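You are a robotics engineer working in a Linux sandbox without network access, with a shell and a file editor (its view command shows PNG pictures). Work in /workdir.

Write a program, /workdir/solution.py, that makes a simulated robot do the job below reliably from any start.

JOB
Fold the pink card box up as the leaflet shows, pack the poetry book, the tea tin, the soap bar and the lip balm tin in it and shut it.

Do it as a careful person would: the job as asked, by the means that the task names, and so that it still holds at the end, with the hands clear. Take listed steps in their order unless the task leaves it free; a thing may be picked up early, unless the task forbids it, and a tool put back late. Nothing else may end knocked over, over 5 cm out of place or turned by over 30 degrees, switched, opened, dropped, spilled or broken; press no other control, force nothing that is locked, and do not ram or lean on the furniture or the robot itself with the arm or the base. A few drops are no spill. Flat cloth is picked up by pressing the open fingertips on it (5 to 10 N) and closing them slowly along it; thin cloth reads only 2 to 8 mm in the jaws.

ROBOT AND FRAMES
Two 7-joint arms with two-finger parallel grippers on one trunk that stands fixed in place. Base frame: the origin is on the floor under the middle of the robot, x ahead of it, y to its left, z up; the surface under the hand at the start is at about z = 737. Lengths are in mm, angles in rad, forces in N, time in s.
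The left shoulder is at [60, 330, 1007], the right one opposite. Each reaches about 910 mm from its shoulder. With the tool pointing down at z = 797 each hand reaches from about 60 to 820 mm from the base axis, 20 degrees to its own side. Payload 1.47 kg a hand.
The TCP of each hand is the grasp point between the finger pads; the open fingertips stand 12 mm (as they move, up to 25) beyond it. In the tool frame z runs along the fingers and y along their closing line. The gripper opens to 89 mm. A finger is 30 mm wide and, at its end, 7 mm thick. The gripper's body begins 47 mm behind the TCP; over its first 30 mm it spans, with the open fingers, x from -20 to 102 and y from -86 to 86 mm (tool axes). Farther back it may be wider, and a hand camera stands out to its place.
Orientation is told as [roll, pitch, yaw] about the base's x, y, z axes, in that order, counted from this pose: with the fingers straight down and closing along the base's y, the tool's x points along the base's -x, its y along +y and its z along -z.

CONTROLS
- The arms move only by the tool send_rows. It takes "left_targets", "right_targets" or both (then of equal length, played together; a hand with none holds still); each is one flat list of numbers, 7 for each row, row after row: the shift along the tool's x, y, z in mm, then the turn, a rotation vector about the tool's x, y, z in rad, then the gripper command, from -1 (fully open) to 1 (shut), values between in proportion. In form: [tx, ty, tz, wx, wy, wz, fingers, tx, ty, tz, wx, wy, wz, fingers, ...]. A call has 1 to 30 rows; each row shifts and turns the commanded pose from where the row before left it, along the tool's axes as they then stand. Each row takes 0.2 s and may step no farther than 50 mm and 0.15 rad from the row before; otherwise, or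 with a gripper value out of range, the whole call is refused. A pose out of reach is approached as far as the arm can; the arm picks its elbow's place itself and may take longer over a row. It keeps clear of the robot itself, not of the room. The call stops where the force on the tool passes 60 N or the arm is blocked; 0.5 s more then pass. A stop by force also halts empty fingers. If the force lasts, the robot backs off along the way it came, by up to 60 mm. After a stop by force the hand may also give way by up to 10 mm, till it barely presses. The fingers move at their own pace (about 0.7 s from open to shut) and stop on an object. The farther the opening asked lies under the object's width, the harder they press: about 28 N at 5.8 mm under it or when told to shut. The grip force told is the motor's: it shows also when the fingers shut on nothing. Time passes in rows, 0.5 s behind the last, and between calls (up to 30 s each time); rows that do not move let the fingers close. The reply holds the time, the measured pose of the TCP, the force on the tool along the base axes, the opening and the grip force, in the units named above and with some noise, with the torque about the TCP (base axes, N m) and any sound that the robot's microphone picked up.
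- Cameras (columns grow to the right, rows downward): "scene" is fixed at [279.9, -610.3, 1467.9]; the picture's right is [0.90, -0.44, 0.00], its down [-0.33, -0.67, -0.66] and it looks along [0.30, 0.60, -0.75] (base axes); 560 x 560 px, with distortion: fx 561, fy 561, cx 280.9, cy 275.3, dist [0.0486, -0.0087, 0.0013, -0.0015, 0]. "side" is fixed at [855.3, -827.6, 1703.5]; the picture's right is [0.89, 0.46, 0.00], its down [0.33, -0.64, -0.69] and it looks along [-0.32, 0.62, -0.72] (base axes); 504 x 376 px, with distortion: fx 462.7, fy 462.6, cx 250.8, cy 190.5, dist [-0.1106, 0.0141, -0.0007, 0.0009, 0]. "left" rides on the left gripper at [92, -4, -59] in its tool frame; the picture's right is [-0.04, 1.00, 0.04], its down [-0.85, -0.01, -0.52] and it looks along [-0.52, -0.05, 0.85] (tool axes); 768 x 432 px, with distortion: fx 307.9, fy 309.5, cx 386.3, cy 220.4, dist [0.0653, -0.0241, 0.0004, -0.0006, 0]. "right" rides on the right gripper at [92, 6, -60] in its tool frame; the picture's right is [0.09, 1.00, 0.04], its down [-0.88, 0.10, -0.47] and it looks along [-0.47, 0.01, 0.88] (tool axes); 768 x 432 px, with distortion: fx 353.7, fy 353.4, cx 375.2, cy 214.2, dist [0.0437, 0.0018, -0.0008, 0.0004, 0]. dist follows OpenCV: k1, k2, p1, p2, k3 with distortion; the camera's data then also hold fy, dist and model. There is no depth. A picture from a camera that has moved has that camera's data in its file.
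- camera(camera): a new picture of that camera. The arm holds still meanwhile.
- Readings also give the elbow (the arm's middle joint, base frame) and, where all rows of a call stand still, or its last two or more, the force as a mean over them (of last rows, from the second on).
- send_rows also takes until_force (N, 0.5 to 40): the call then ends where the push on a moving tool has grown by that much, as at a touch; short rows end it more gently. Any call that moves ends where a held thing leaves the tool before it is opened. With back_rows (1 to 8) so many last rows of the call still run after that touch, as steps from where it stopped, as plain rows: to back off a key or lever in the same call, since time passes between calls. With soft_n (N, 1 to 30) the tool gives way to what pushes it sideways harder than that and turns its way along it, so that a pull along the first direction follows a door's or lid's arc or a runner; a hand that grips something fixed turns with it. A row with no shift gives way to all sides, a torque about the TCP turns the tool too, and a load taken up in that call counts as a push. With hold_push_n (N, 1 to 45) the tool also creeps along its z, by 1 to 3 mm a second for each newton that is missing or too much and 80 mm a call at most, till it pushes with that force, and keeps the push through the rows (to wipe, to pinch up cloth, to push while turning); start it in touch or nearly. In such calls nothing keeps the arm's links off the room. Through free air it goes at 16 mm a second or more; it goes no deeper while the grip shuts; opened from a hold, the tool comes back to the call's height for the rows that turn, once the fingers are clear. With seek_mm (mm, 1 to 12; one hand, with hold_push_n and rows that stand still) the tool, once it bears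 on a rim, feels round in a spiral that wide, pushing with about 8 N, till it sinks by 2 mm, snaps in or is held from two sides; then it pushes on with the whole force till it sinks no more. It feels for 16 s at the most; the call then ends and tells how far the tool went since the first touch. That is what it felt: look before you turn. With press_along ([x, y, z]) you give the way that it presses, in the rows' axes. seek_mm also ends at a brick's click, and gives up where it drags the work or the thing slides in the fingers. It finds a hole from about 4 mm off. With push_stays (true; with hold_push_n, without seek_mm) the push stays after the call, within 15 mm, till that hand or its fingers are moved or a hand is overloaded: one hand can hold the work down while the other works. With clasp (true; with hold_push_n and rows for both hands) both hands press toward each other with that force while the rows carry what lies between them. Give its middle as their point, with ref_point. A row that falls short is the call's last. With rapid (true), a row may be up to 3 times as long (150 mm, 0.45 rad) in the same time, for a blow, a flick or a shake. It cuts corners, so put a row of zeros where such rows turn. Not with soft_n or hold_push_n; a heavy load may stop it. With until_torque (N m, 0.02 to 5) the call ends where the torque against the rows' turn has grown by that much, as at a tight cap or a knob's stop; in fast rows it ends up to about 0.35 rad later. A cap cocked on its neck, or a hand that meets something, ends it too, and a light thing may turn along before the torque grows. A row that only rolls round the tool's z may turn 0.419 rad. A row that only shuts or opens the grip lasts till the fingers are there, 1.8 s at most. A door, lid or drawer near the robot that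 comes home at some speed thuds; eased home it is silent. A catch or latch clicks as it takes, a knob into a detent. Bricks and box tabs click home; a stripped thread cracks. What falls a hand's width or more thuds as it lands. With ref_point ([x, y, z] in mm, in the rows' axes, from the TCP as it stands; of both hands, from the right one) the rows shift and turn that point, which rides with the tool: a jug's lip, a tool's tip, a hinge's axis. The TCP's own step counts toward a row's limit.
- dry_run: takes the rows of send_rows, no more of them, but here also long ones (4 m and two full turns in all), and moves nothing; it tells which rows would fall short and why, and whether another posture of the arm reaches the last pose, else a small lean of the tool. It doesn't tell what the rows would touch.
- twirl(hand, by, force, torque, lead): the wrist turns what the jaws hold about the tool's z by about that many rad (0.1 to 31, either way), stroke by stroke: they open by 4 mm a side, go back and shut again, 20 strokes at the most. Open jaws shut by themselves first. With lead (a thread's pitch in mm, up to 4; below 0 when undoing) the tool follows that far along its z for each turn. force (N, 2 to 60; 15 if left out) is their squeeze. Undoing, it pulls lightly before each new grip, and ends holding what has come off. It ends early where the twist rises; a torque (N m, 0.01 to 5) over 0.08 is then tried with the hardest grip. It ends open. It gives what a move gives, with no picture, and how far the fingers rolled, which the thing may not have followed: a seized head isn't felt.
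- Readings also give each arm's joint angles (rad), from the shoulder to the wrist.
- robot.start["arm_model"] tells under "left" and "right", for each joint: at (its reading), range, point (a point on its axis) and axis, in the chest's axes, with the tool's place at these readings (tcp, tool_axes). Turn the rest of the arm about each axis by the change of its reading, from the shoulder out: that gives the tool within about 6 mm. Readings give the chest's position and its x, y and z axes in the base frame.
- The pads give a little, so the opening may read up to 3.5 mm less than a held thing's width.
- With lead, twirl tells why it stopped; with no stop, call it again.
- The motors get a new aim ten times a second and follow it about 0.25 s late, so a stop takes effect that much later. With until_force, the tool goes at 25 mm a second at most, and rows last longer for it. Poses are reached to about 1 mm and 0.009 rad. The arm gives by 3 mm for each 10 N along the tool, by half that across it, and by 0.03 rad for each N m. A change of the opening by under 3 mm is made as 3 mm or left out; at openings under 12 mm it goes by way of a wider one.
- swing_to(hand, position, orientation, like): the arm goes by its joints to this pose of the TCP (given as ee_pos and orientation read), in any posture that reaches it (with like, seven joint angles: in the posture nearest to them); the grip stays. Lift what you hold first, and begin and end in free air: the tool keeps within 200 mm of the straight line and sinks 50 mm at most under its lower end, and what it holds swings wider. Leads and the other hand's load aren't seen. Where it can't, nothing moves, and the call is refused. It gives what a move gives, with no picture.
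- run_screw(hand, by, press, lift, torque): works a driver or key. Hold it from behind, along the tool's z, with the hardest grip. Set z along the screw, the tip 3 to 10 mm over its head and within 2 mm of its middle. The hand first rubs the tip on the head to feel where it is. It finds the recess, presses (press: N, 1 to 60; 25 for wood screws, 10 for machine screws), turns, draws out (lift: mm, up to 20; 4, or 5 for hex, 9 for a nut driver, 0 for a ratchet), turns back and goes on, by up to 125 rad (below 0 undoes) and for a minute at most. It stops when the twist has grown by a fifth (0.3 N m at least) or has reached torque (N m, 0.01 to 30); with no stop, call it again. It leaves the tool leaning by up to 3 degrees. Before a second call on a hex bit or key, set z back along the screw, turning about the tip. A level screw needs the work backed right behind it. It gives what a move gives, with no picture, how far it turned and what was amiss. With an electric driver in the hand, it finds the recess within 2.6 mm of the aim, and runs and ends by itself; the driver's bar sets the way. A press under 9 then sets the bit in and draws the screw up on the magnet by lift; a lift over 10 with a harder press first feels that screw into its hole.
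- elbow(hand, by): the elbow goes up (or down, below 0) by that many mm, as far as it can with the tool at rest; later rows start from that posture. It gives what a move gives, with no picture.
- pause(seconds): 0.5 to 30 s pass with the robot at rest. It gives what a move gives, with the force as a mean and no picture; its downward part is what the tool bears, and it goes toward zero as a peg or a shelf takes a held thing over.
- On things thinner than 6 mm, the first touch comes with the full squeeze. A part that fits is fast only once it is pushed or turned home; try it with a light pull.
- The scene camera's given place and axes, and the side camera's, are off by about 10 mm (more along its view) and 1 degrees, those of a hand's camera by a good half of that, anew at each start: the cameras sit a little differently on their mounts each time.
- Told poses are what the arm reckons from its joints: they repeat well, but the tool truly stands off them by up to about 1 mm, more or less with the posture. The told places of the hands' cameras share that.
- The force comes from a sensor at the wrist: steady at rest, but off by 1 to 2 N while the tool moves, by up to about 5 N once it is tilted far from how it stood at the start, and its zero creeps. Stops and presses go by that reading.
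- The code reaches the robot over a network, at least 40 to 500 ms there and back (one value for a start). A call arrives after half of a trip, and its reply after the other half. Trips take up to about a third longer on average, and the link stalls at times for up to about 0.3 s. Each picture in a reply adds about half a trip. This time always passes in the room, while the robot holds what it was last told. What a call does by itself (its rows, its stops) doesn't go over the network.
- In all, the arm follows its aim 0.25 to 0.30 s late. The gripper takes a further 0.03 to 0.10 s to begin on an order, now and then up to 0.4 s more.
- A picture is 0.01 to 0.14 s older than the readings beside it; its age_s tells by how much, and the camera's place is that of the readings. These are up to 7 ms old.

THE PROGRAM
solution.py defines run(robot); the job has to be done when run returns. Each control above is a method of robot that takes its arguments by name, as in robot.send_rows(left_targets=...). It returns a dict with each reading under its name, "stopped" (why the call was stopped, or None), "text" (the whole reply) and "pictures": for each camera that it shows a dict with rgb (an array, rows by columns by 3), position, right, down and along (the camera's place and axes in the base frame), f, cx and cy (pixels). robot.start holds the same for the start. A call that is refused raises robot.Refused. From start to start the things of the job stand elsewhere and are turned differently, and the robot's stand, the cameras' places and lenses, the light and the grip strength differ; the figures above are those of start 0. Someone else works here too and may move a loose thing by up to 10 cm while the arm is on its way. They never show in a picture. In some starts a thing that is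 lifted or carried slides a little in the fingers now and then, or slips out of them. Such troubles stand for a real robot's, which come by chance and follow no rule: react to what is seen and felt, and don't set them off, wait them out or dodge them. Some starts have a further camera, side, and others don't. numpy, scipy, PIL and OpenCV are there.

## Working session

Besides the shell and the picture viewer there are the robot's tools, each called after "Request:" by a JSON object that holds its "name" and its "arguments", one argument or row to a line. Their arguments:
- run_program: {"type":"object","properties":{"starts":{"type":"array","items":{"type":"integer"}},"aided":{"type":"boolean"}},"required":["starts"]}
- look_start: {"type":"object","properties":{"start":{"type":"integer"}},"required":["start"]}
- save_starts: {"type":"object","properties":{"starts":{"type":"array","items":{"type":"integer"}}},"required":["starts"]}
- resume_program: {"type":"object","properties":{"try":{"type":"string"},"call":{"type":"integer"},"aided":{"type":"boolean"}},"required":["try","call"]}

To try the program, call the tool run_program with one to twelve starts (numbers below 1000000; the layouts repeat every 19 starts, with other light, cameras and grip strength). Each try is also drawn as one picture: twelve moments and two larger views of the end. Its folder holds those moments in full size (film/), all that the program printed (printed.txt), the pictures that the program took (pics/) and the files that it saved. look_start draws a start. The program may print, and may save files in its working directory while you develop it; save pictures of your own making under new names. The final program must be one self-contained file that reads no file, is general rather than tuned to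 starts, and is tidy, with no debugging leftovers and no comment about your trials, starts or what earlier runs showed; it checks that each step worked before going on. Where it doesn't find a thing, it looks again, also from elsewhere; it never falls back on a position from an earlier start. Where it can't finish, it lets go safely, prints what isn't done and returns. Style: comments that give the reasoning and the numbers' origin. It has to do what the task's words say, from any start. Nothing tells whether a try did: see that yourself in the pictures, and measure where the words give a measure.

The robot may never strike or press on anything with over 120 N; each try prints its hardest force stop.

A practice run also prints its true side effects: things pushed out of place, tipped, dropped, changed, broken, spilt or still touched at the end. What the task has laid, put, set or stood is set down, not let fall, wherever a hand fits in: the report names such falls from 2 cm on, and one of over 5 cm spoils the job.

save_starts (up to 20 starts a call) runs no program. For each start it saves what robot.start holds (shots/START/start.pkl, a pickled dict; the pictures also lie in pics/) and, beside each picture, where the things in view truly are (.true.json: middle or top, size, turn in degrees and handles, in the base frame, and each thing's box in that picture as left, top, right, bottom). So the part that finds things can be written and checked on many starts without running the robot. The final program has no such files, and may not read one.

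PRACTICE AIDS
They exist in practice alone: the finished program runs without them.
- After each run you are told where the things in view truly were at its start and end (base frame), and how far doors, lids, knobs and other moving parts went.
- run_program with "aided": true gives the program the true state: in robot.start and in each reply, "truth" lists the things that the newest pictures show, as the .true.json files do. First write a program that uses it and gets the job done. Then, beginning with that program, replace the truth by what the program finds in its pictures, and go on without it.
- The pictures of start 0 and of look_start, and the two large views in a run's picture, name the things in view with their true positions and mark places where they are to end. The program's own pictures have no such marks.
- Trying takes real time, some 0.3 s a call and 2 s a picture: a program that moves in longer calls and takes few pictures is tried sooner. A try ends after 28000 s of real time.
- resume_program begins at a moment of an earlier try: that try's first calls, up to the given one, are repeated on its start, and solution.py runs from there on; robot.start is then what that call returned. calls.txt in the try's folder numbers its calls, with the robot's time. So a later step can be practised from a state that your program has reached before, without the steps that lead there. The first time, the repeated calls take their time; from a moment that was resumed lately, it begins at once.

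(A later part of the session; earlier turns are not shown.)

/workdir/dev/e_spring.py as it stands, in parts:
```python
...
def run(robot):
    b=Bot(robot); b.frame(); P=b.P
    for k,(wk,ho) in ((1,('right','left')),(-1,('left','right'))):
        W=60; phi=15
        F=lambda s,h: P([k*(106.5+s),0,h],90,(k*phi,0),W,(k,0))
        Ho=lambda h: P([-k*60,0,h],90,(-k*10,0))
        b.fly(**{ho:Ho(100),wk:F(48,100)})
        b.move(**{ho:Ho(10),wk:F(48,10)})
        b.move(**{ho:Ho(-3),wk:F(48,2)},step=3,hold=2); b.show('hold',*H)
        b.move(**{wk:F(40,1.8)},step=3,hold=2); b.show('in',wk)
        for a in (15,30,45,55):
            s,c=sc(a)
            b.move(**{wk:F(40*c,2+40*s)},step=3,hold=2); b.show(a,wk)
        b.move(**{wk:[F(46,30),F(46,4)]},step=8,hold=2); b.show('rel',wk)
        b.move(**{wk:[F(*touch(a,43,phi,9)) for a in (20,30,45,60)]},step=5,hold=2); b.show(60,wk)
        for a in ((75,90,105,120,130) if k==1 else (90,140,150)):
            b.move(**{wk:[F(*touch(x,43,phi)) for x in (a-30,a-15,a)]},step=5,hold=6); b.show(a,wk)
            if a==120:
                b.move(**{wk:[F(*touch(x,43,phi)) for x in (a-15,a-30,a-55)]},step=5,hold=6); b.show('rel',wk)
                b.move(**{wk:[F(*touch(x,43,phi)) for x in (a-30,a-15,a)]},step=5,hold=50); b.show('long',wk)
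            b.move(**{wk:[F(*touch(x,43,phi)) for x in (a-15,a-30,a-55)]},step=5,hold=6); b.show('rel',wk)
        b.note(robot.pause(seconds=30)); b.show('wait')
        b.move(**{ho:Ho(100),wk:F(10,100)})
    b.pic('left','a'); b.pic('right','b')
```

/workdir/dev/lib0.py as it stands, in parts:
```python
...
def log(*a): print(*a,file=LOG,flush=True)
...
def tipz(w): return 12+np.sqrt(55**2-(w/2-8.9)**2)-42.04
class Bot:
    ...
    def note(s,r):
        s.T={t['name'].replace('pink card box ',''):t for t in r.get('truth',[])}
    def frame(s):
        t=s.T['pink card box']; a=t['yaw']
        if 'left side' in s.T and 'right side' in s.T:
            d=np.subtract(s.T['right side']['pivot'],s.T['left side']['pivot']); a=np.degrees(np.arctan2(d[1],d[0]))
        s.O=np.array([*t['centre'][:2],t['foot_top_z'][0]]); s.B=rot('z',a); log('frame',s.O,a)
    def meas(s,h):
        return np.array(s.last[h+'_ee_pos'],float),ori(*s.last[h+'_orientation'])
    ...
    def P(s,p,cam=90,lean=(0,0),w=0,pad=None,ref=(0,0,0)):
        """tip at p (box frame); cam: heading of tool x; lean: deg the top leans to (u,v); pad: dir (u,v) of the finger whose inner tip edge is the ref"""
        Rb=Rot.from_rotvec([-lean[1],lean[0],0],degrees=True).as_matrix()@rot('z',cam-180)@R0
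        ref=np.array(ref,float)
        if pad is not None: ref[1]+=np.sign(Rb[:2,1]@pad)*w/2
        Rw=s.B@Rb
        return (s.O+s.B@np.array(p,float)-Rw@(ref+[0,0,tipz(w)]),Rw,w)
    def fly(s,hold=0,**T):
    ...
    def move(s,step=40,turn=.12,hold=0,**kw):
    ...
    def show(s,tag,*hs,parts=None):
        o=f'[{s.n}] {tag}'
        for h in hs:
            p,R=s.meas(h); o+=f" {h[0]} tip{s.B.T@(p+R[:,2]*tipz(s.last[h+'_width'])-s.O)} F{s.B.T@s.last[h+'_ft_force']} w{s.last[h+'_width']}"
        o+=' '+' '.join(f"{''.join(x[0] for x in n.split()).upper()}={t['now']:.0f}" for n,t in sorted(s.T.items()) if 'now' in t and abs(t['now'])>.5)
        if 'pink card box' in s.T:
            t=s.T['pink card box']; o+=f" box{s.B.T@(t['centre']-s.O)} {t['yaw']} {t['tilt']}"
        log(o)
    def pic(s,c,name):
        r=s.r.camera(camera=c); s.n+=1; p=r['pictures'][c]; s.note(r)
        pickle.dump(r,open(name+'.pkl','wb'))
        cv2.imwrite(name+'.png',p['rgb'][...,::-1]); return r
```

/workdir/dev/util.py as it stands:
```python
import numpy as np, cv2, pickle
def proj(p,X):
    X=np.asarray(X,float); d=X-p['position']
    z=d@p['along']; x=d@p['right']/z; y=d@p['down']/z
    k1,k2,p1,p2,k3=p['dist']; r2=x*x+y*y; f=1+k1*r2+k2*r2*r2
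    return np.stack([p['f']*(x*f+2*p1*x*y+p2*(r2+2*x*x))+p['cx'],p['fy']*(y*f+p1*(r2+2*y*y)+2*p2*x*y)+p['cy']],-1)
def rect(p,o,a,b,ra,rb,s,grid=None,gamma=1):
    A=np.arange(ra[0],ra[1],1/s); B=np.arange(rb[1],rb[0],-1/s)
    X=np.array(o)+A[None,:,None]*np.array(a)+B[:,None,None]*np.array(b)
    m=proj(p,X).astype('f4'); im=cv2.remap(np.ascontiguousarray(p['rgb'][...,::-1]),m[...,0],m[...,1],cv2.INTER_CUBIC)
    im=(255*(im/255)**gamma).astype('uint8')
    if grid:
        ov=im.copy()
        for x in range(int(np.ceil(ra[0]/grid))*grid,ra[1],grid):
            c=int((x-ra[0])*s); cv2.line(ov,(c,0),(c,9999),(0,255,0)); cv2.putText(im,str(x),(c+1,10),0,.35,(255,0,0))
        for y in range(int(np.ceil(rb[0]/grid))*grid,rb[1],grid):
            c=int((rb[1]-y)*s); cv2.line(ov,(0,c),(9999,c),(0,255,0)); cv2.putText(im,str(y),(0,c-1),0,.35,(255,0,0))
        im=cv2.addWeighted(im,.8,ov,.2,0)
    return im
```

```bash
cd /workdir; cat $(ls -d runs/* | tail -1)/log.txt | sed 's/ -95.0 0//'
```

```text
frame [434.  17. 732.] -95.097399737979
[6] pad 4 70 r41 in r tip[113.2   0.9   5.1] F[ 2.6 -0.4  4. ] w70.8  box[0.8 2.1 1.4]
[7]    up r tip[111.3   0.1  12.9] F[0.3 0.  0.3] w70.0  box[0.8 2.1 1.4]
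[10] pad 4 70 r38.5 in r tip[111.9   1.4   5.3] F[ 3.9 -0.7  5.8] w71.2  box[-0.2  2.   1.4]
[11]    up r tip[109.1   0.1  13.3] F[-0.1  0.4 -0.2] w70.0  box[-0.2  2.   1.4]
[15] pad 8 60 r41 in r tip[119.3   0.4   5.3] F[3.8 0.1 0.4] w60.8  box[-0.2  2.   1.4]
[16]    up r tip[116.5   0.1  15.2] F[ 0.2  0.5 -0.2] w60.0  box[-0.3  3.   1.4]
[19] pad 8 60 r38.5 in r tip[115.8   1.3   7.4] F[2.8 0.3 4.2] w60.8  box[-0.3  3.   1.4]
[20]    up r tip[114.   -0.   15.2] F[ 0.2  0.4 -0.1] w60.0  box[-0.3  3.   1.4]
[24] pad 12 60 r41 in r tip[118.8   0.4   9.2] F[ 2.1 -0.   2.7] w60.4  box[-0.3  3.   1.4]
[25]    up r tip[117.8  -0.2  17.6] F[ 0.5  0.1 -0.3] w60.0  box[-0.3  3.   1.4]
[28] pad 12 60 r38.5 in r tip[116.5   0.7   9.8] F[ 2.1 -0.4  2.3] w60.4  box[-0.3  3.   1.4]
[29]    up r tip[115.3   0.   18.1] F[0.3 0.1 0. ] w60.0  box[-0.3  3.   1.4]
[33] edge 0 0 r41 in r tip[164.7   0.3   1. ] F[ 2.8 -0.5  0.8] w0.0  box[-0.3  3.   1.4]
[34]    up r tip[161.5   0.6  10.5] F[0. 0. 0.] w0.0 RS=1 box[-0.3  3.   1.4]
[37] edge 0 0 r38.5 in r tip[164.    0.5   0.3] F[ 5.2 -0.   0.8] w0.0  box[-1.3  2.9  1.4]
[38]    up r tip[159.6   0.7  10.3] F[-0.1 -0.   0. ] w0.0  box[-1.3  2.9  1.4]
[42] edge -8 0 r41 in r tip[164.1  -0.    2.7] F[1.7 0.2 0.2] w0.0  box[-1.3  2.9  1.4]
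[43]    up r tip[162.5   0.1  12.4] F[-0.3 -0.  -0.4] w0.0 RS=1 box[-1.3  2.9  1.4]
[46] edge -8 0 r38.5 in r tip[164.3  -0.3   2.3] F[ 4.7 -0.7  0.6] w0.0  box[-1.3  2.9  1.4]
[47]    up r tip[159.9   0.1  11.9] F[-0.2 -0.1 -0.7] w0.0  box[-1.3  2.9  1.4]
[51] edge 0 40 r41 in r tip[163.9   0.6   0.5] F[ 1.   0.2 -0.5] w40.0  box[-1.3  2.9  1.4]
[52]    up r tip[162.1   0.    9.9] F[ 0.1 -0.4 -0.1] w40.0 RS=1 box[-0.3  3.   1.4]
[55] edge 0 40 r38.5 in r tip[163.9   0.2   0.2] F[ 5.2 -0.2  1.2] w40.0  box[-0.3  3.   1.4]
[56]    up r tip[163.   -0.    8.5] F[ 4.9  0.5 -2.3] w40.0 RS=11 box[-1.3  2.9  1.4]
[60] back 0 0 r41 in r tip[156.    0.5   0.3] F[ 0.1  0.1 -0.8] w0.0  box[-1.3  2.9  1.4]
[61]    up r tip[154.6   0.5   9.5] F[-0.1 -0.  -0.6] w0.0  box[-1.3  2.9  1.4]
[64] back 0 0 r38.5 in r tip[155.2   0.2   0.1] F[ 2.9 -0.   0.3] w0.0  box[-0.3  3.   1.4]
[65]    up r tip[152.4   0.2   9.4] F[-0.1  0.2 -0.5] w0.0  box[-1.3  2.9  1.4]
[69] back -8 0 r41 in r tip[156.    0.1   1.2] F[-0.4  0.1 -0.4] w0.0  box[-0.3  3.   1.4]
[70]    up r tip[155.1   0.3  10.5] F[-0.1 -0.1 -0.7] w0.0  box[-0.3  3.   1.4]
[73] back -8 0 r38.5 in r tip[155.4   0.3   0.7] F[3.5 1.  0.3] w0.0  box[-0.3  3.   1.4]
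[74]    up r tip[152.5   0.5  10.3] F[ 0.  -0.1 -0.8] w0.0  box[-0.3  3.   1.4]
[78] back 8 0 r41 in r tip[155.7   0.5   0.7] F[ 0.2  0.2 -0.6] w0.0  box[-0.3  3.   1.4]
[79]    up r tip[154.8   0.   10.2] F[-0.1  0.2 -0.3] w0.0  box[-0.3  3.   1.4]
[82] back 8 0 r38.5 in r tip[153.7   0.5   1.6] F[1.4 0.6 2. ] w0.0  box[-0.3  3.   1.4]
[83]    up r tip[152.7   0.4  10.5] F[ 0.  -0.1 -0.5] w0.0  box[-0.3  3.   1.4]
```

```bash
cd /workdir && cat > dev/e1.py <<'E'
def sc(a): return np.sin(np.radians(a)),np.cos(np.radians(a))
def run(robot):
    b=Bot(robot); b.frame(); P=b.P; b.O[2]=731.6
    k=1; wk,ho='right','left'
    Ho=lambda h: P([-k*60,0,h],90,(-k*5,0))
    b.fly(left=Ho(100),right=P([150,0,100]))
    b.move(left=Ho(10)); b.move(left=Ho(-5),step=3,hold=2)
    tests=[('pad',8,60,1),('pad',15,50,1),('edge',0,0,1),('edge',0,40,1),('back',0,0,1),('edge',0,0,.3)]
    for kind,phi,W,st in tests:
        if kind=='pad': F=lambda s,h: P([106.5+s,0,h],90,(phi,0),W,(k,0)); h0=6*sc(phi)[0]
        elif kind=='edge': F=lambda s,h: P([106.5+s,0,h],0,(phi,0),W,None,(-15,0,0)); h0=0
        else: F=lambda s,h: P([106.5+s,0,h],90,(phi,0),W,None,(0,-7,0)); h0=max(0,14*sc(phi)[0])
        b.fly(right=F(50,15)); log(kind,phi,W,st)
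        def go(s,h,step):
            t=F(s,h); b.move(right=t,step=step,hold=2); p,R=b.meas('right'); e=b.B.T@(p-t[0])
            log(f"  cmd {s:.1f} {h:.1f} at {s+e[0]:.1f} {e[1]:.1f} {h+e[2]:.1f}",b.B.T@b.last['right_ft_force'],b.last['right_width'],b.T['right side']['now'])
        go(47,h0-1.5,4); go(42,h0-1.5,1); go(39.5,h0-1.5,1)
        for d in (0,1,2,3,5,8): go(39.5-d*d/80,h0+d,st)
        b.move(right=F(50,15),step=10)
E
cat dev/lib0.py dev/e1.py > solution.py
```

```text
(no output)
```

Request:
{"name": "run_program", "arguments": {
  "starts": [14],
  "aided": true
}}

```text
start 14: the program ran to its end; ended at 125 s after 69 calls; force stops 0; side effects: reader box is still touched; picture: runs/008_start14/film.png
truly, at the start (base frame, mm): pink card box middle [434.0, 17.0, 733.0], turned -95.0 degrees; poetry book middle [488.0, -271.0, 740.0], turned -93.0 degrees; pink card box inside top [435.0, 17.0, 735.0], turned -95.0 degrees; tea tin middle [659.0, 208.0, 740.0], turned 95.0 degrees; soap bar middle [429.0, 266.0, 740.0], turned -145.0 degrees; lip balm tin middle [322.0, -209.0, 740.0], turned -20.0 degrees; pink card box right back ear middle [497.0, -117.0, 733.0], turned to 0.0 degrees (shut 90.0, open 0.0); pink card box right lid wing middle [571.0, -113.0, 733.0], turned to 0.0 degrees (shut 90.0, open 0.0); small bulb middle [466.0, -440.0, 756.0], turned -142.0 degrees; pink card box right side middle [422.0, -110.0, 733.0], turned to 0.0 degrees (shut 90.0, open 0.0); pink card box left side middle [445.0, 145.0, 733.0], turned to 0.0 degrees (shut 90.0, open 0.0); pink card box left back ear middle [520.0, 138.0, 733.0], turned to 0.0 degrees (shut 90.0, open 0.0); pink card box left front ear middle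 [368.0, 152.0, 733.0], turned to -0.0 degrees (shut 90.0, open 0.0); battery middle [493.0, -475.0, 749.0], turned -142.0 degrees; pink card box right front ear middle [345.0, -103.0, 733.0], turned to -0.0 degrees (shut 90.0, open 0.0); pink card box left lid wing middle [592.0, 121.0, 733.0], turned to 0.0 degrees (shut 90.0, open 0.0)
truly, at the end (base frame, mm): pink card box middle [437.0, 17.0, 733.0], turned -95.0 degrees; poetry book middle [488.0, -271.0, 740.0], turned -93.0 degrees; pink card box inside top [439.0, 17.0, 735.0], turned -95.0 degrees; tea tin middle [659.0, 208.0, 740.0], turned 95.0 degrees; soap bar middle [429.0, 266.0, 740.0], turned -145.0 degrees; lip balm tin middle [322.0, -209.0, 740.0], turned -20.0 degrees; pink card box right side middle [425.0, -110.0, 733.0], turned to 0.8 degrees (shut 90.0, open 0.0); pink card box left side middle [449.0, 145.0, 733.0], turned to 0.0 degrees (shut 90.0, open 0.0); pink card box right front ear middle [348.0, -103.0, 733.0], turned to 0.0 degrees (shut 90.0, open 0.0); pink card box right back ear middle [500.0, -117.0, 733.0], turned to 0.0 degrees (shut 90.0, open 0.0); pink card box front wall middle [362.0, 24.0, 733.0], turned to 0.0 degrees (shut 90.0, open 0.0); pink card box back wall middle [513.0, 10.0, 733.0], turned to 0.0 degrees (shut 90.0, open 0.0); pink card box left back ear middle [524.0, 138.0, 733.0], turned to 0.0 degrees (shut 90.0, open 0.0); pink card box left front ear middle [372.0, 152.0, 733.0], turned to -0.0 degrees (shut 90.0, open 0.0); pink card box wall top middle [337.0, 27.0, 733.0], turned to -0.0 degrees (shut 90.0, open 0.0); pink card box inner wall middle [313.0, 29.0, 733.0], turned to -0.0 degrees (shut 90.0, open 0.0)
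truly, parts that move: pink card box right back ear turns from 90 (shut) to 0 (open) degrees: 0 at the start, 0 to 0 on the way, 0 at the end; pink card box right lid wing turns from 90 (shut) to 0 (open) degrees: 0 at the start, 0 to 0 on the way, 0 at the end; pink card box right side turns from 90 (shut) to 0 (open) degrees: 0 at the start, 0 to 10.2 on the way, 0.8 at the end; pink card box left side turns from 90 (shut) to 0 (open) degrees: 0 at the start, 0 to 0 on the way, 0 at the end; pink card box left back ear turns from 90 (shut) to 0 (open) degrees: 0 at the start, 0 to 0 on the way, 0 at the end; pink card box left front ear turns from 90 (shut) to 0 (open) degrees: -0 at the start, -0 to -0 on the way, -0 at the end; pink card box right front ear turns from 90 (shut) to 0 (open) degrees: -0 at the start, -0 to -0 on the way, 0 at the end; pink card box left lid wing turns from 90 (shut) to 0 (open) degrees: 0 at the start, 0 to 0 on the way, 0 at the end
```

```bash
cd /workdir; cat $(ls -d runs/* | tail -1)/log.txt | sed 's/ -95.0 0//'
```

```text
frame [434.  17. 732.] -95.097399737979
pad 8 60 1
  cmd 47.0 -0.7 at 46.9 0.6 0.7 [0.2 0.2 2.3] 60.0 0.0
  cmd 42.0 -0.7 at 42.6 0.5 0.7 [ 2.8  0.9 -0.1] 60.4 0.0
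  cmd 39.5 -0.7 at 41.9 0.3 0.7 [5.1 0.8 0.7] 60.8 0.0
  cmd 39.5 0.8 at 41.8 0.1 1.4 [ 4.7  0.9 -0.2] 60.8 0.8
  cmd 39.5 1.8 at 41.7 0.2 2.7 [ 4.3  1.6 -0.6] 60.8 2.6
  cmd 39.5 2.8 at 41.6 0.1 3.5 [ 4.1  1.5 -0.8] 60.8 3.8
  cmd 39.4 3.8 at 41.4 0.3 4.4 [ 3.9  1.3 -1.1] 60.8 5.1
  cmd 39.2 5.8 at 41.4 0.3 5.9 [ 4.   0.4 -1. ] 60.8 6.7
  cmd 38.7 8.8 at 40.7 0.3 8.7 [ 3.7  0.2 -1.6] 60.8 10.2
pad 15 50 1
  cmd 47.0 0.1 at 47.4 0.7 1.5 [-0.   0.1  0.1] 49.9 -0.0
  cmd 42.0 0.1 at 41.8 -0.1 2.1 [0.9 0.1 1.3] 49.9 -0.0
  cmd 39.5 0.1 at 41.0 0.4 2.2 [ 3.6 -1.3  5.5] 50.9 -0.0
  cmd 39.5 1.6 at 40.4 0.3 3.2 [1.7 0.3 2.9] 50.4 -0.0
  cmd 39.5 2.6 at 39.6 -0.0 3.4 [0.9 0.2 1.1] 49.9 -0.0
  cmd 39.5 3.6 at 39.5 -0.3 4.5 [ 0.3 -0.1 -0.3] 49.9 -0.0
  cmd 39.4 4.6 at 39.5 0.5 5.7 [ 0.4  0.5 -0.5] 49.9 -0.0
  cmd 39.2 6.6 at 39.4 0.1 7.3 [ 0.4  0.1 -0.4] 49.9 -0.0
  cmd 38.7 9.6 at 39.3 -0.3 10.8 [ 0.2 -0.1 -0.4] 49.9 -0.0
edge 0 0 1
  cmd 47.0 -1.5 at 47.4 0.5 0.1 [ 0.2 -0.2  0. ] 0.0 0.0
  cmd 42.0 -1.5 at 42.8 0.1 -0.1 [ 0.8  0.4 -0.1] 0.0 0.0
  cmd 39.5 -1.5 at 42.6 0.2 -0.1 [ 5.4 -0.2  1.8] 0.0 -0.0
  cmd 39.5 0.0 at 42.5 0.2 0.2 [ 5.1  0.5 -0.5] 0.0 0.3
  cmd 39.5 1.0 at 42.2 0.2 1.6 [ 4.9  0.3 -0.5] 0.0 1.9
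  cmd 39.5 2.0 at 42.4 -0.0 2.8 [ 4.8  0.4 -0.9] 0.0 3.5
  cmd 39.4 3.0 at 42.1 0.0 4.0 [ 3.9  0.6 -1.2] 0.0 5.2
  cmd 39.2 5.0 at 41.8 0.3 5.1 [ 5.   0.6 -1.5] 0.0 6.5
  cmd 38.7 8.0 at 39.0 0.1 9.5 [ 0.5 -0.1 -0.6] 0.0 -0.0
edge 0 40 1
  cmd 47.0 -1.5 at 47.4 0.3 0.3 [-0.3  0.1  0.3] 40.0 -0.0
  cmd 42.0 -1.5 at 42.7 0.3 0.9 [ 0.  -0.1 -0.1] 40.0 -0.0
  cmd 39.5 -1.5 at 42.4 0.2 1.0 [3.3 0.5 0.3] 40.0 -0.0
  cmd 39.5 0.0 at 42.4 0.5 1.2 [ 3.3 -0.  -0.3] 40.0 0.6
  cmd 39.5 1.0 at 42.5 -0.0 2.7 [ 3.5  1.1 -0.5] 40.0 2.5
  cmd 39.5 2.0 at 42.4 0.1 3.0 [ 3.7 -0.1 -0.7] 40.0 2.8
  cmd 39.4 3.0 at 42.3 0.3 3.6 [ 3.7 -0.2 -1.2] 40.0 3.7
  cmd 39.2 5.0 at 41.9 0.1 6.3 [ 3.1 -0.2 -1.5] 40.0 7.0
  cmd 38.7 8.0 at 39.8 0.1 10.4 [-0.1  0.2 -0.2] 40.0 0.4
back 0 0 1
  cmd 47.0 -1.5 at 47.8 -0.3 0.3 [ 0.1  0.2 -0.3] 0.0 0.4
  cmd 42.0 -1.5 at 43.2 -0.1 0.4 [ 0.3 -0.3 -0.4] 0.0 0.4
  cmd 39.5 -1.5 at 40.8 0.5 1.9 [ 2.5 -0.4  3.5] 0.0 -0.0
  cmd 39.5 0.0 at 40.7 0.5 2.4 [0.2 0.5 0.9] 0.0 -0.0
  cmd 39.5 1.0 at 40.8 0.3 2.5 [ 0.5  0.  -0.2] 0.0 -0.0
  cmd 39.5 2.0 at 40.7 0.2 4.0 [ 0.4  0.1 -0.6] 0.0 -0.0
  cmd 39.4 3.0 at 40.6 0.1 5.0 [ 0.2  0.1 -0.8] 0.0 -0.0
  cmd 39.2 5.0 at 40.5 0.2 6.7 [ 0.6  0.2 -0.7] 0.0 -0.0
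  cmd 38.7 8.0 at 39.4 0.3 10.4 [ 0.  -0.1 -0.8] 0.0 -0.0
edge 0 0 0.3
  cmd 47.0 -1.5 at 47.6 0.1 0.2 [ 0.1 -0.1 -0.5] 0.0 -0.0
  cmd 42.0 -1.5 at 43.1 0.5 0.8 [-0.1  0.1 -0.8] 0.0 0.0
  cmd 39.5 -1.5 at 42.6 0.3 0.9 [ 3.6  0.7 -0.1] 0.0 -0.0
  cmd 39.5 0.0 at 42.5 0.3 1.6 [ 3.2  0.9 -0.8] 0.0 1.0
  cmd 39.5 1.0 at 42.6 -0.0 3.2 [ 3.3  1.3 -1. ] 0.0 2.9
  cmd 39.5 2.0 at 42.5 -0.0 3.5 [ 3.2 -0.1 -1.2] 0.0 3.2
  cmd 39.4 3.0 at 42.3 0.1 4.8 [ 3.  -0.  -1.6] 0.0 5.0
  cmd 39.2 5.0 at 40.6 0.4 8.2 [-0.1 -0.  -0.8] 0.0 0.8
  cmd 38.7 8.0 at 41.1 -0.2 11.5 [ 0.2 -0.1 -0.6] 0.0 0.8
```

```bash
cd /workdir
python3 - <<'E'
s=open('/workdir/dev/e_spring.py').read()
s=s.replace("W=60; phi=15","W=60; phi=8")
s=s.replace("b.frame(); P=b.P","b.frame(); P=b.P; b.O[2]=731.6")
s=s.replace("Ho(-3),wk:F(48,2)","Ho(-8),wk:F(48,-2)").replace("F(40,1.8)","F(35.5,-2)").replace("F(40*c,2+40*s)","F(36*c,1.5+39*s)").replace("(15,30,45,55)","(7,15,22,30,45,55)")
s=s.replace("b.move(**{wk:[F(46,30),F(46,4)]}","phi=20; b.move(**{wk:[F(46,30),F(46,4)]}")
open('/workdir/dev/e1.py','w').write(s)
E
cat dev/lib0.py dev/e1.py > solution.py
```

```text
(no output)
```

Request:
{"name": "run_program", "arguments": {
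  "starts": [14],
  "aided": true
}}

```text
start 14: the program ran to its end; ended at 187 s after 49 calls; force stops 0; side effects: none; picture: runs/009_start14/film.png
truly, at the start (base frame, mm): pink card box middle [434.0, 17.0, 733.0], turned -95.0 degrees; poetry book middle [488.0, -271.0, 740.0], turned -93.0 degrees; pink card box inside top [435.0, 17.0, 735.0], turned -95.0 degrees; tea tin middle [659.0, 208.0, 740.0], turned 95.0 degrees; soap bar middle [429.0, 266.0, 740.0], turned -145.0 degrees; lip balm tin middle [322.0, -209.0, 740.0], turned -20.0 degrees; pink card box right back ear middle [497.0, -117.0, 733.0], turned to 0.0 degrees (shut 90.0, open 0.0); pink card box right lid wing middle [571.0, -113.0, 733.0], turned to 0.0 degrees (shut 90.0, open 0.0); small bulb middle [466.0, -440.0, 756.0], turned -142.0 degrees; pink card box right side middle [422.0, -110.0, 733.0], turned to 0.0 degrees (shut 90.0, open 0.0); pink card box left side middle [445.0, 145.0, 733.0], turned to 0.0 degrees (shut 90.0, open 0.0); pink card box left back ear middle [520.0, 138.0, 733.0], turned to 0.0 degrees (shut 90.0, open 0.0); pink card box left front ear middle [368.0, 152.0, 733.0], turned to -0.0 degrees (shut 90.0, open 0.0); battery middle [493.0, -475.0, 749.0], turned -142.0 degrees; pink card box right front ear middle [345.0, -103.0, 733.0], turned to -0.0 degrees (shut 90.0, open 0.0); pink card box left lid wing middle [592.0, 121.0, 733.0], turned to 0.0 degrees (shut 90.0, open 0.0)
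truly, at the end (base frame, mm): pink card box middle [438.0, 18.0, 733.0], turned -95.0 degrees; poetry book middle [488.0, -271.0, 740.0], turned -93.0 degrees; pink card box inside top [440.0, 18.0, 735.0], turned -95.0 degrees; tea tin middle [659.0, 208.0, 740.0], turned 95.0 degrees; soap bar middle [429.0, 266.0, 740.0], turned -145.0 degrees; lip balm tin middle [322.0, -209.0, 740.0], turned -20.0 degrees; pink card box left side middle [448.0, 127.0, 755.0], turned to 81.0 degrees (shut 90.0, open 0.0); pink card box right side middle [428.0, -94.0, 754.0], turned to 73.2 degrees (shut 90.0, open 0.0); pink card box left front ear middle [372.0, 139.0, 754.0], turned to -8.4 degrees (shut 90.0, open 0.0); pink card box right front ear middle [350.0, -87.0, 754.0], turned to 0.0 degrees (shut 90.0, open 0.0); pink card box left back ear middle [523.0, 124.0, 754.0], turned to -8.4 degrees (shut 90.0, open 0.0); pink card box right back ear middle [503.0, -101.0, 754.0], turned to 0.0 degrees (shut 90.0, open 0.0); pink card box front wall middle [363.0, 25.0, 733.0], turned to 0.0 degrees (shut 90.0, open 0.0); pink card box back wall middle [514.0, 11.0, 733.0], turned to -0.0 degrees (shut 90.0, open 0.0); pink card box wall top middle [338.0, 27.0, 733.0], turned to -0.0 degrees (shut 90.0, open 0.0); pink card box inner wall middle [314.0, 30.0, 733.0], turned to -0.0 degrees (shut 90.0, open 0.0)
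truly, parts that move: pink card box right back ear turns from 90 (shut) to 0 (open) degrees: 0 at the start, 0 to 0 on the way, 0 at the end; pink card box right lid wing turns from 90 (shut) to 0 (open) degrees: 0 at the start, 0 to 0 on the way, 0 at the end; pink card box right side turns from 90 (shut) to 0 (open) degrees: 0 at the start, 0 to 129.4 on the way, 73.2 at the end; pink card box left side turns from 90 (shut) to 0 (open) degrees: 0 at the start, 0 to 145.3 on the way, 81 at the end; pink card box left back ear turns from 90 (shut) to 0 (open) degrees: 0 at the start, -24.8 to 0 on the way, -8.4 at the end; pink card box left front ear turns from 90 (shut) to 0 (open) degrees: -0 at the start, -24.9 to -0 on the way, -8.4 at the end; pink card box right front ear turns from 90 (shut) to 0 (open) degrees: -0 at the start, -0 to -0 on the way, 0 at the end; pink card box left lid wing turns from 90 (shut) to 0 (open) degrees: 0 at the start, 0 to 0 on the way, 0 at the end
```

```bash
cd /workdir; cat $(ls -d runs/* | tail -1)/log.txt | sed 's/ -95.0 0//'
```

```text
frame [434.  17. 732.] -95.097399737979
[3] hold l tip[-57.6   3.8   3. ] F[-1.7 -4.9 23.3] w0.0 r tip[125.8  -0.2   4.2] F[ 2.2 -2.3  7.6] w60.8  box[0.6 4.1 1.4]
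[4] in r tip[118.3   1.1   4.4] F[ 9.7 -0.4  8.8] w62.4  box[-0.4  5.   1.4]
[5] 7 r tip[117.6   0.9   9.1] F[ 7.1  1.7 -0.5] w61.2 RS=6 box[-0.4  5.   1.4]
[6] 15 r tip[116.7   0.8  14.7] F[ 7.2  1.8 -1.5] w61.2 RS=14 box[-0.4  5.   1.4]
[7] 22 r tip[115.1   0.8  19.4] F[ 7.4  1.8 -0.7] w61.2 RS=20 box[-0.4  5.   1.4]
[8] 30 r tip[112.9   0.8  24. ] F[6.9 0.6 0. ] w61.2 RS=27 box[-0.4  5.   1.4]
[9] 45 r tip[106.6   0.8  32.9] F[6.2 1.7 1. ] w61.2 RS=41 box[-1.4  4.9  1.4]
[10] 55 r tip[101.2   0.6  38.2] F[6.4 0.7 3.1] w61.2 RS=51 box[-1.4  4.9  1.4]
[11] rel r tip[124.9  -0.3  14.5] F[0.5 0.3 0.7] w60.0 RS=22 box[-0.4  5.   1.4]
[12] 60 r tip[99.2  0.  39.9] F[ 3.1  0.6 -0.9] w60.4 RS=57 box[-0.4  5.   1.4]
[13] 75 r tip[90.  -0.2 46. ] F[3.4 0.  0.2] w60.4 RS=72 box[-0.4  5.   1.4]
[14] rel r tip[117.2  -0.1  18.3] F[ 0.1  0.4 -0.3] w60.0 RS=36 box[-0.4  5.   1.4]
[15] 90 r tip[80.4 -0.2 47.9] F[ 2.9  0.6 -1.2] w60.4 RS=87 box[-0.4  5.   1.4]
[16] rel r tip[112.   -0.3  28.6] F[0.5 0.2 0. ] w60.0 RS=44 box[-0.4  5.   1.4]
[17] 105 r tip[70.6 -0.4 46.7] F[ 3.4  0.  -1.5] w60.4 RS=102 box[-0.5  6.   1.4]
[18] rel r tip[104.2  -0.5  37.2] F[ 0.3  0.3 -0.3] w60.0 RS=53 box[-0.5  6.   1.4]
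[19] 120 r tip[61.3 -0.5 43.4] F[2.2 0.1 1.4] w60.4 RS=118 box[-0.5  6.   1.4]
[20] rel r tip[95.1  0.1 42.8] F[ 0.5  0.3 -0.1] w60.0 RS=65 box[-0.5  6.   1.4]
[22] long r tip[61.5 -0.3 43.5] F[1.7 0.4 1.4] w60.4 RS=118 box[-0.5  6.   1.4]
[23] rel r tip[94.8 -0.6 43.2] F[ 0.5  0.1 -0.6] w60.0 RS=70 box[-0.5  6.   1.4]
[24] 130 r tip[55.8 -0.5 39.6] F[ 2.5 -0.6  0.1] w60.4 RS=129 box[-0.5  6.   1.4]
[25] rel r tip[88.3 -0.2 45.3] F[ 0.7  0.4 -0.7] w60.0 RS=76 box[-0.5  6.   1.4]
[25] wait RS=76 box[-0.5  6.   1.4]
[29] hold l tip[-125.2   -0.6    4.5] F[-1.6 -2.8  6.2] w60.8 r tip[56.7  2.4  2.4] F[ 2.8 -3.7 21.9] w0.0 RS=73 box[-4.4  4.6  1.4]
[30] in l tip[-120.7    0.9    5. ] F[-11.8  -1.4   7.5] w62.8 RS=73 box[-3.5  5.7  1.4]
[31] 7 l tip[-119.5    0.4    9.9] F[-10.9   0.8  -0.6] w61.9 LS=7 RS=73 box[-2.4  4.8  1.4]
[32] 15 l tip[-118.5    0.3   15.7] F[-10.1   0.7  -0.8] w61.9 LS=14 RS=73 box[-2.4  4.8  1.4]
[33] 22 l tip[-117.3    0.2   19.4] F[-9.7  0.4 -0.1] w61.9 LS=20 RS=73 box[-2.4  4.8  1.4]
[34] 30 l tip[-114.3    0.3   25.5] F[-9.7  0.2  1.2] w61.9 LS=29 RS=73 box[-2.4  4.8  1.4]
[35] 45 l tip[-107.5    0.5   34.7] F[-8.9 -0.8  4. ] w61.9 LS=44 RS=73 box[-2.4  4.8  1.4]
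[36] 55 l tip[-102.5    0.6   39.4] F[-7.3 -1.4  4.7] w61.6 LS=54 RS=73 box[-2.5  5.8  1.4]
[37] rel l tip[-124.    -0.8   14.8] F[-0.  -0.6 -0.6] w60.0 LS=24 RS=73 box[-3.5  5.7  1.4]
[38] 60 l tip[-97.   -0.3  40.2] F[-1.2 -0.9 -2.8] w60.4 LS=65 RS=73 box[-3.5  5.7  1.4]
[39] 90 l tip[-79.7  -0.5  48. ] F[-2.6 -1.3 -2. ] w60.4 LS=94 RS=73 box[-3.5  5.7  1.4]
[40] rel l tip[-110.9   -0.2   29.2] F[ 0.2 -0.6 -0.5] w60.0 LS=48 RS=73 box[-3.5  5.7  1.4]
[41] 140 l tip[-52.6  -0.2  37.9] F[-4.8 -2.4  3.1] w61.2 LBE=-10 LFE=-10 LS=139 RS=73 box[-3.6  6.7  1.4]
[42] rel l tip[-82.3  -0.7  47.8] F[-0.8 -0.8 -0.9] w60.0 LBE=-1 LFE=-1 LS=91 RS=73 box[-3.6  6.7  1.4]
[43] 150 l tip[-49.7   0.4  34.4] F[-5.6 -3.1  7.2] w61.2 LBE=-25 LFE=-25 LS=145 RS=73 box[-3.6  6.7  1.4]
[44] rel l tip[-75.6  -0.5  48.2] F[-0.7 -1.1 -1.1] w60.4 LBE=-8 LFE=-8 LS=100 RS=73 box[-3.6  6.7  1.4]
[44] wait LBE=-8 LFE=-8 LS=101 RS=73 box[-3.6  6.7  1.4]
```

```bash
cd /workdir
cat > dev/e1.py <<'E'
def sc(a): return np.sin(np.radians(a)),np.cos(np.radians(a))
def touch(th,L,phi,d=7):
    s,c=sc(th); C=np.array([L*c+1.5*s,1.5+L*s-1.5*c])
    return C-d*np.array(sc(phi)) if th<90-phi else C-d*np.array([c,s])
def run(robot):
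    b=Bot(robot); b.pic('side','s'); b.frame(); P=b.P; b.O[2]=731.6
    k=1;wk='right'; W=60; phi=20
    F=lambda s,h: P([k*(106.5+s),0,h],90,(k*phi,0),W,(k,0))
    for T in (0,0,0,0,5,10,30,60,0):
        b.move(right=[F(*touch(x,43,phi)) for x in ((90,105,120) if b.n>1 else (120,))],step=8)
        for i in range(0,T,30): b.last=robot.pause(seconds=min(T,30)); b.note(b.last)
        b.show(f'held {T}',wk)
        b.move(right=[F(*touch(x,43,phi)) for x in (105,90,70,50)],step=8,hold=2); b.show('rel')
    for i in range(2): b.note(robot.pause(seconds=30)); b.show('wait')
E
cat dev/lib0.py dev/e1.py > solution.py
```

```text
(no output)
```

Request:
{"name": "resume_program", "arguments": {
  "try": "runs/009_start14",
  "call": 19,
  "aided": true
}}

```text
start 14: the program ran to its end; ended at 264 s after 26 calls; force stops 0; side effects: reader box is still touched; picture: runs/010_start14/film.png
truly, at the start (base frame, mm): pink card box middle [434.0, 17.0, 733.0], turned -95.0 degrees; poetry book middle [488.0, -271.0, 740.0], turned -93.0 degrees; pink card box inside top [435.0, 17.0, 735.0], turned -95.0 degrees; tea tin middle [659.0, 208.0, 740.0], turned 95.0 degrees; soap bar middle [429.0, 266.0, 740.0], turned -145.0 degrees; lip balm tin middle [322.0, -209.0, 740.0], turned -20.0 degrees; pink card box right back ear middle [497.0, -117.0, 733.0], turned to 0.0 degrees (shut 90.0, open 0.0); pink card box right lid wing middle [571.0, -113.0, 733.0], turned to 0.0 degrees (shut 90.0, open 0.0); small bulb middle [466.0, -440.0, 756.0], turned -142.0 degrees; pink card box right side middle [422.0, -110.0, 733.0], turned to 0.0 degrees (shut 90.0, open 0.0); pink card box left side middle [445.0, 145.0, 733.0], turned to 0.0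 degrees (shut 90.0, open 0.0); pink card box left back ear middle [520.0, 138.0, 733.0], turned to 0.0 degrees (shut 90.0, open 0.0); pink card box left front ear middle [368.0, 152.0, 733.0], turned to -0.0 degrees (shut 90.0, open 0.0); battery middle [493.0, -475.0, 749.0], turned -142.0 degrees; pink card box right front ear middle [345.0, -103.0, 733.0], turned to -0.0 degrees (shut 90.0, open 0.0); pink card box left lid wing middle [592.0, 121.0, 733.0], turned to 0.0 degrees (shut 90.0, open 0.0)
truly, at the end (base frame, mm): pink card box middle [440.0, 16.0, 733.0], turned -95.0 degrees; poetry book middle [488.0, -271.0, 740.0], turned -93.0 degrees; pink card box inside top [442.0, 16.0, 735.0], turned -95.0 degrees; tea tin middle [659.0, 208.0, 740.0], turned 95.0 degrees; soap bar middle [429.0, 266.0, 740.0], turned -145.0 degrees; lip balm tin middle [322.0, -209.0, 740.0], turned -20.0 degrees; pink card box right side middle [430.0, -97.0, 754.0], turned to 71.1 degrees (shut 90.0, open 0.0); pink card box left side middle [451.0, 144.0, 733.0], turned to 0.0 degrees (shut 90.0, open 0.0); pink card box right back ear middle [505.0, -103.0, 753.0], turned to 0.0 degrees (shut 90.0, open 0.0); pink card box right front ear middle [352.0, -90.0, 753.0], turned to 0.0 degrees (shut 90.0, open 0.0); pink card box front wall middle [364.0, 23.0, 733.0], turned to 0.0 degrees (shut 90.0, open 0.0); pink card box back wall middle [515.0, 10.0, 733.0], turned to 0.0 degrees (shut 90.0, open 0.0); pink card box left back ear middle [526.0, 137.0, 733.0], turned to 0.0 degrees (shut 90.0, open 0.0); pink card box left front ear middle [374.0, 151.0, 733.0], turned to -0.0 degrees (shut 90.0, open 0.0); pink card box wall top middle [340.0, 25.0, 733.0], turned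 to -0.0 degrees (shut 90.0, open 0.0); pink card box inner wall middle [315.0, 27.0, 733.0], turned to -0.0 degrees (shut 90.0, open 0.0)
truly, parts that move: pink card box right back ear turns from 90 (shut) to 0 (open) degrees: 0 at the start, 0 to 0 on the way, 0 at the end; pink card box right lid wing turns from 90 (shut) to 0 (open) degrees: 0 at the start, 0 to 0 on the way, 0 at the end; pink card box right side turns from 90 (shut) to 0 (open) degrees: 0 at the start, 0 to 120.9 on the way, 71.1 at the end; pink card box left side turns from 90 (shut) to 0 (open) degrees: 0 at the start, 0 to 0 on the way, 0 at the end; pink card box left back ear turns from 90 (shut) to 0 (open) degrees: 0 at the start, 0 to 0 on the way, 0 at the end; pink card box left front ear turns from 90 (shut) to 0 (open) degrees: -0 at the start, -0 to -0 on the way, -0 at the end; pink card box right front ear turns from 90 (shut) to 0 (open) degrees: -0 at the start, -0 to -0 on the way, 0 at the end; pink card box left lid wing turns from 90 (shut) to 0 (open) degrees: 0 at the start, 0 to 0 on the way, 0 at the end
```

```bash
cd /workdir; cat $(ls -d runs/* | tail -1)/log.txt | sed 's/ box.*//'
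```

```text
frame [440.  17. 732.] -95.12131651077861
[2] held 0 r tip[62.4 -0.4 43.6] F[ 2.5 -1.8  0.9] w60.4 RS=118
[3] rel RS=64
[4] held 0 r tip[61.5  0.5 44. ] F[2.8 1.2 0.7] w60.4 RS=119
[5] rel RS=66
[6] held 0 r tip[61.   0.4 43.7] F[ 3.  -0.2 -0.2] w60.4 RS=119
[7] rel RS=67
[8] held 0 r tip[61.5  0.7 44.1] F[ 2.7  1.  -0.4] w60.4 RS=118
[9] rel RS=67
[10] held 5 r tip[61.1  0.1 44.3] F[2.3 0.2 0. ] w60.4 RS=119
[11] rel RS=70
[12] held 10 r tip[61.2  0.2 43.9] F[ 2.  -0.3  0.4] w60.4 RS=119
[13] rel RS=70
[14] held 30 r tip[60.7  0.3 44.1] F[2.2 0.4 0.2] w60.4 RS=120
[15] rel RS=71
[16] held 60 r tip[60.5  0.1 44.4] F[ 2.2 -0.3 -0.6] w60.4 RS=120
[17] rel RS=71
[18] held 0 r tip[60.4  0.3 44.6] F[ 2.6 -0.6 -1. ] w60.4 RS=120
[19] rel RS=71
[19] wait RS=71
[19] wait RS=71
```

```bash
cd /workdir
python3 - <<'E'
import sys; sys.path.insert(0,'/workdir/dev')
from util import *
import json
a=np.radians(-81.5); u=np.array([np.cos(a),np.sin(a),0]); v=np.array([-np.sin(a),np.cos(a),0])
p=pickle.load(open('/workdir/runs/002_start0/a5.pkl','rb'))['pictures']['right']
A=rect(p,[551,-74,740],u,v,(-10,170),(-160,245),2.8,10,.8)
p=pickle.load(open('/workdir/shots/3/start.pkl','rb'))['pictures']['scene']
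a=np.radians(-86); u=np.array([np.cos(a),np.sin(a),0]); v=np.array([-np.sin(a),np.cos(a),0])
B=rect(p,[594,-76,745],u,v,(-190,190),(-160,245),2.8,10,.8)
cv2.imwrite('/workdir/dev/v2.png',np.hstack([A,B]))
E
```

```text
(no output)
```

View /workdir/dev/v2.png

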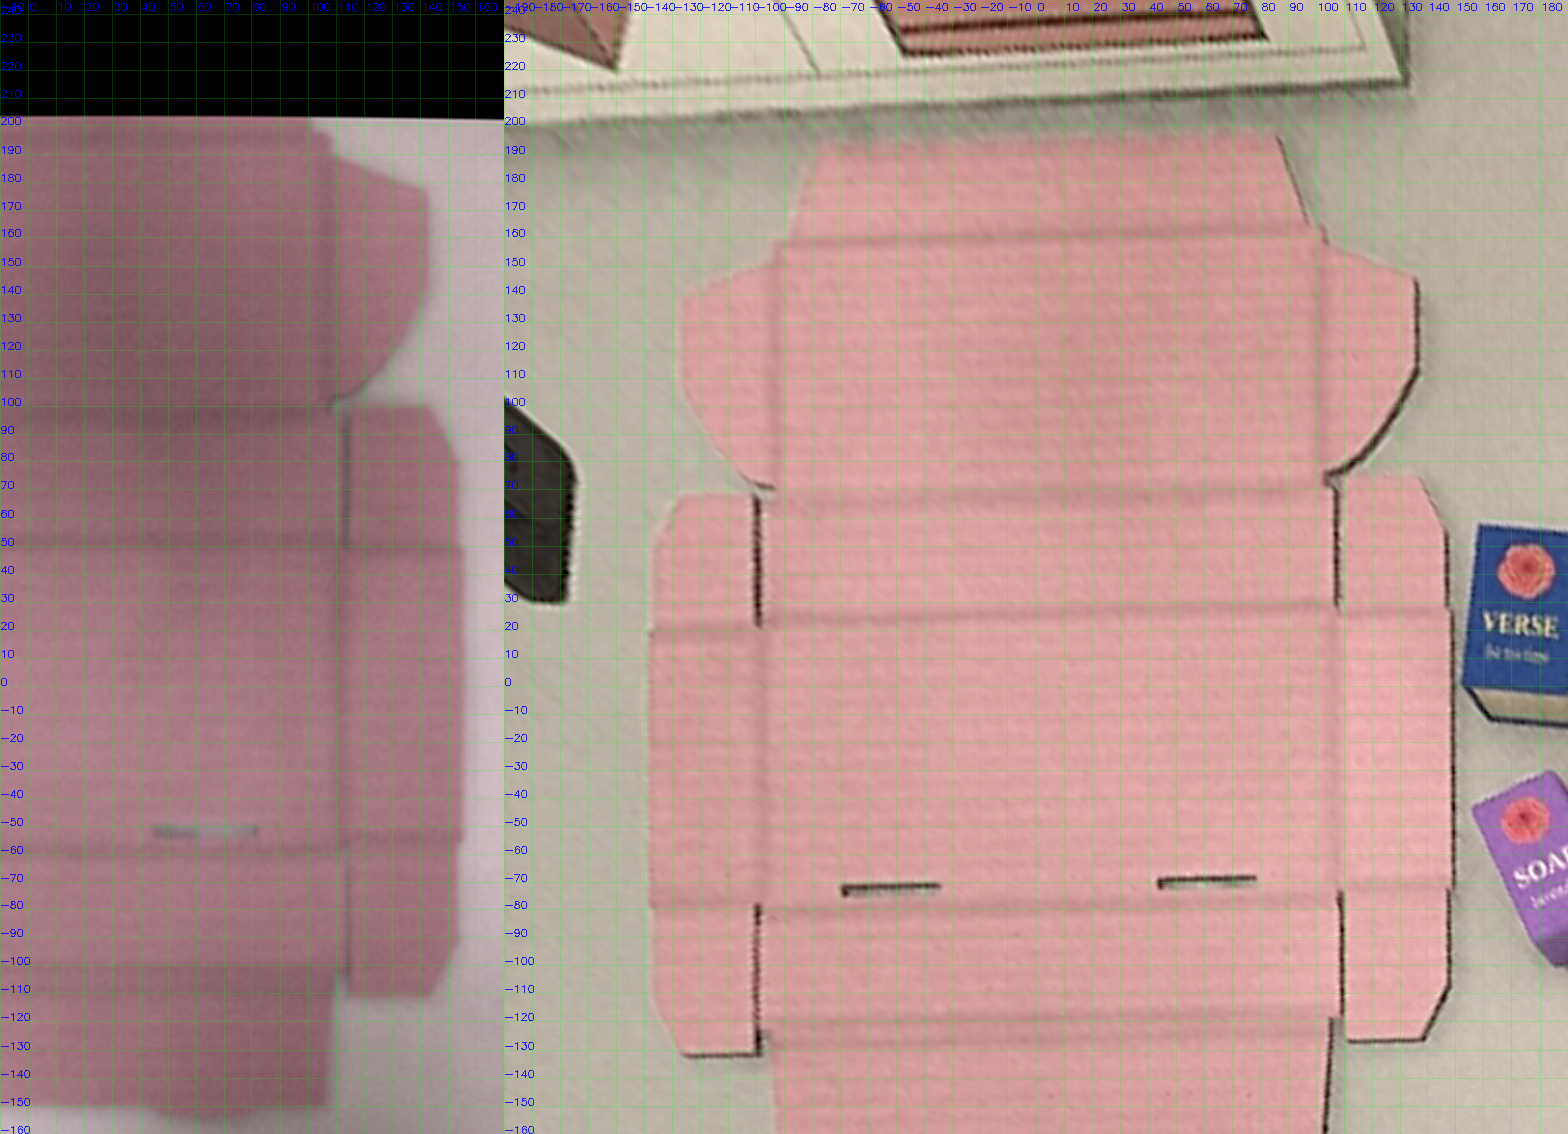

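```bash
cd /workdir
cat > dev/e1.py <<'E'
def run(robot):
    b=Bot(robot); P=b.P; b.O[2]=749.3
    for cam,W in ((180,0),(270,0),(180,60)):
        b.fly(left=P([300,450,60],cam,w=W)); log(cam,W)
        for d in (2,4,7,10,20,30,38,45,55):
            b.move(left=P([300,450 if d==2 else y+(9 if d<40 else 22),-d],cam,w=W),step=15)
            b.move(left=P([300,300,-d],cam,w=W),step=4 if d==2 else 2,until_force=3)
            y=b.last['left_ee_pos'][1]; log(d,y,b.last['left_ee_pos'][2]-tipz(W)-749.3,b.last['left_ft_force'])
            b.move(left=P([300,y+8,-d],cam,w=W),step=15)
        b.move(left=P([300,470,60],cam,w=W))
E
cat dev/lib0.py dev/e1.py > solution.py
```

```text
(no output)
```

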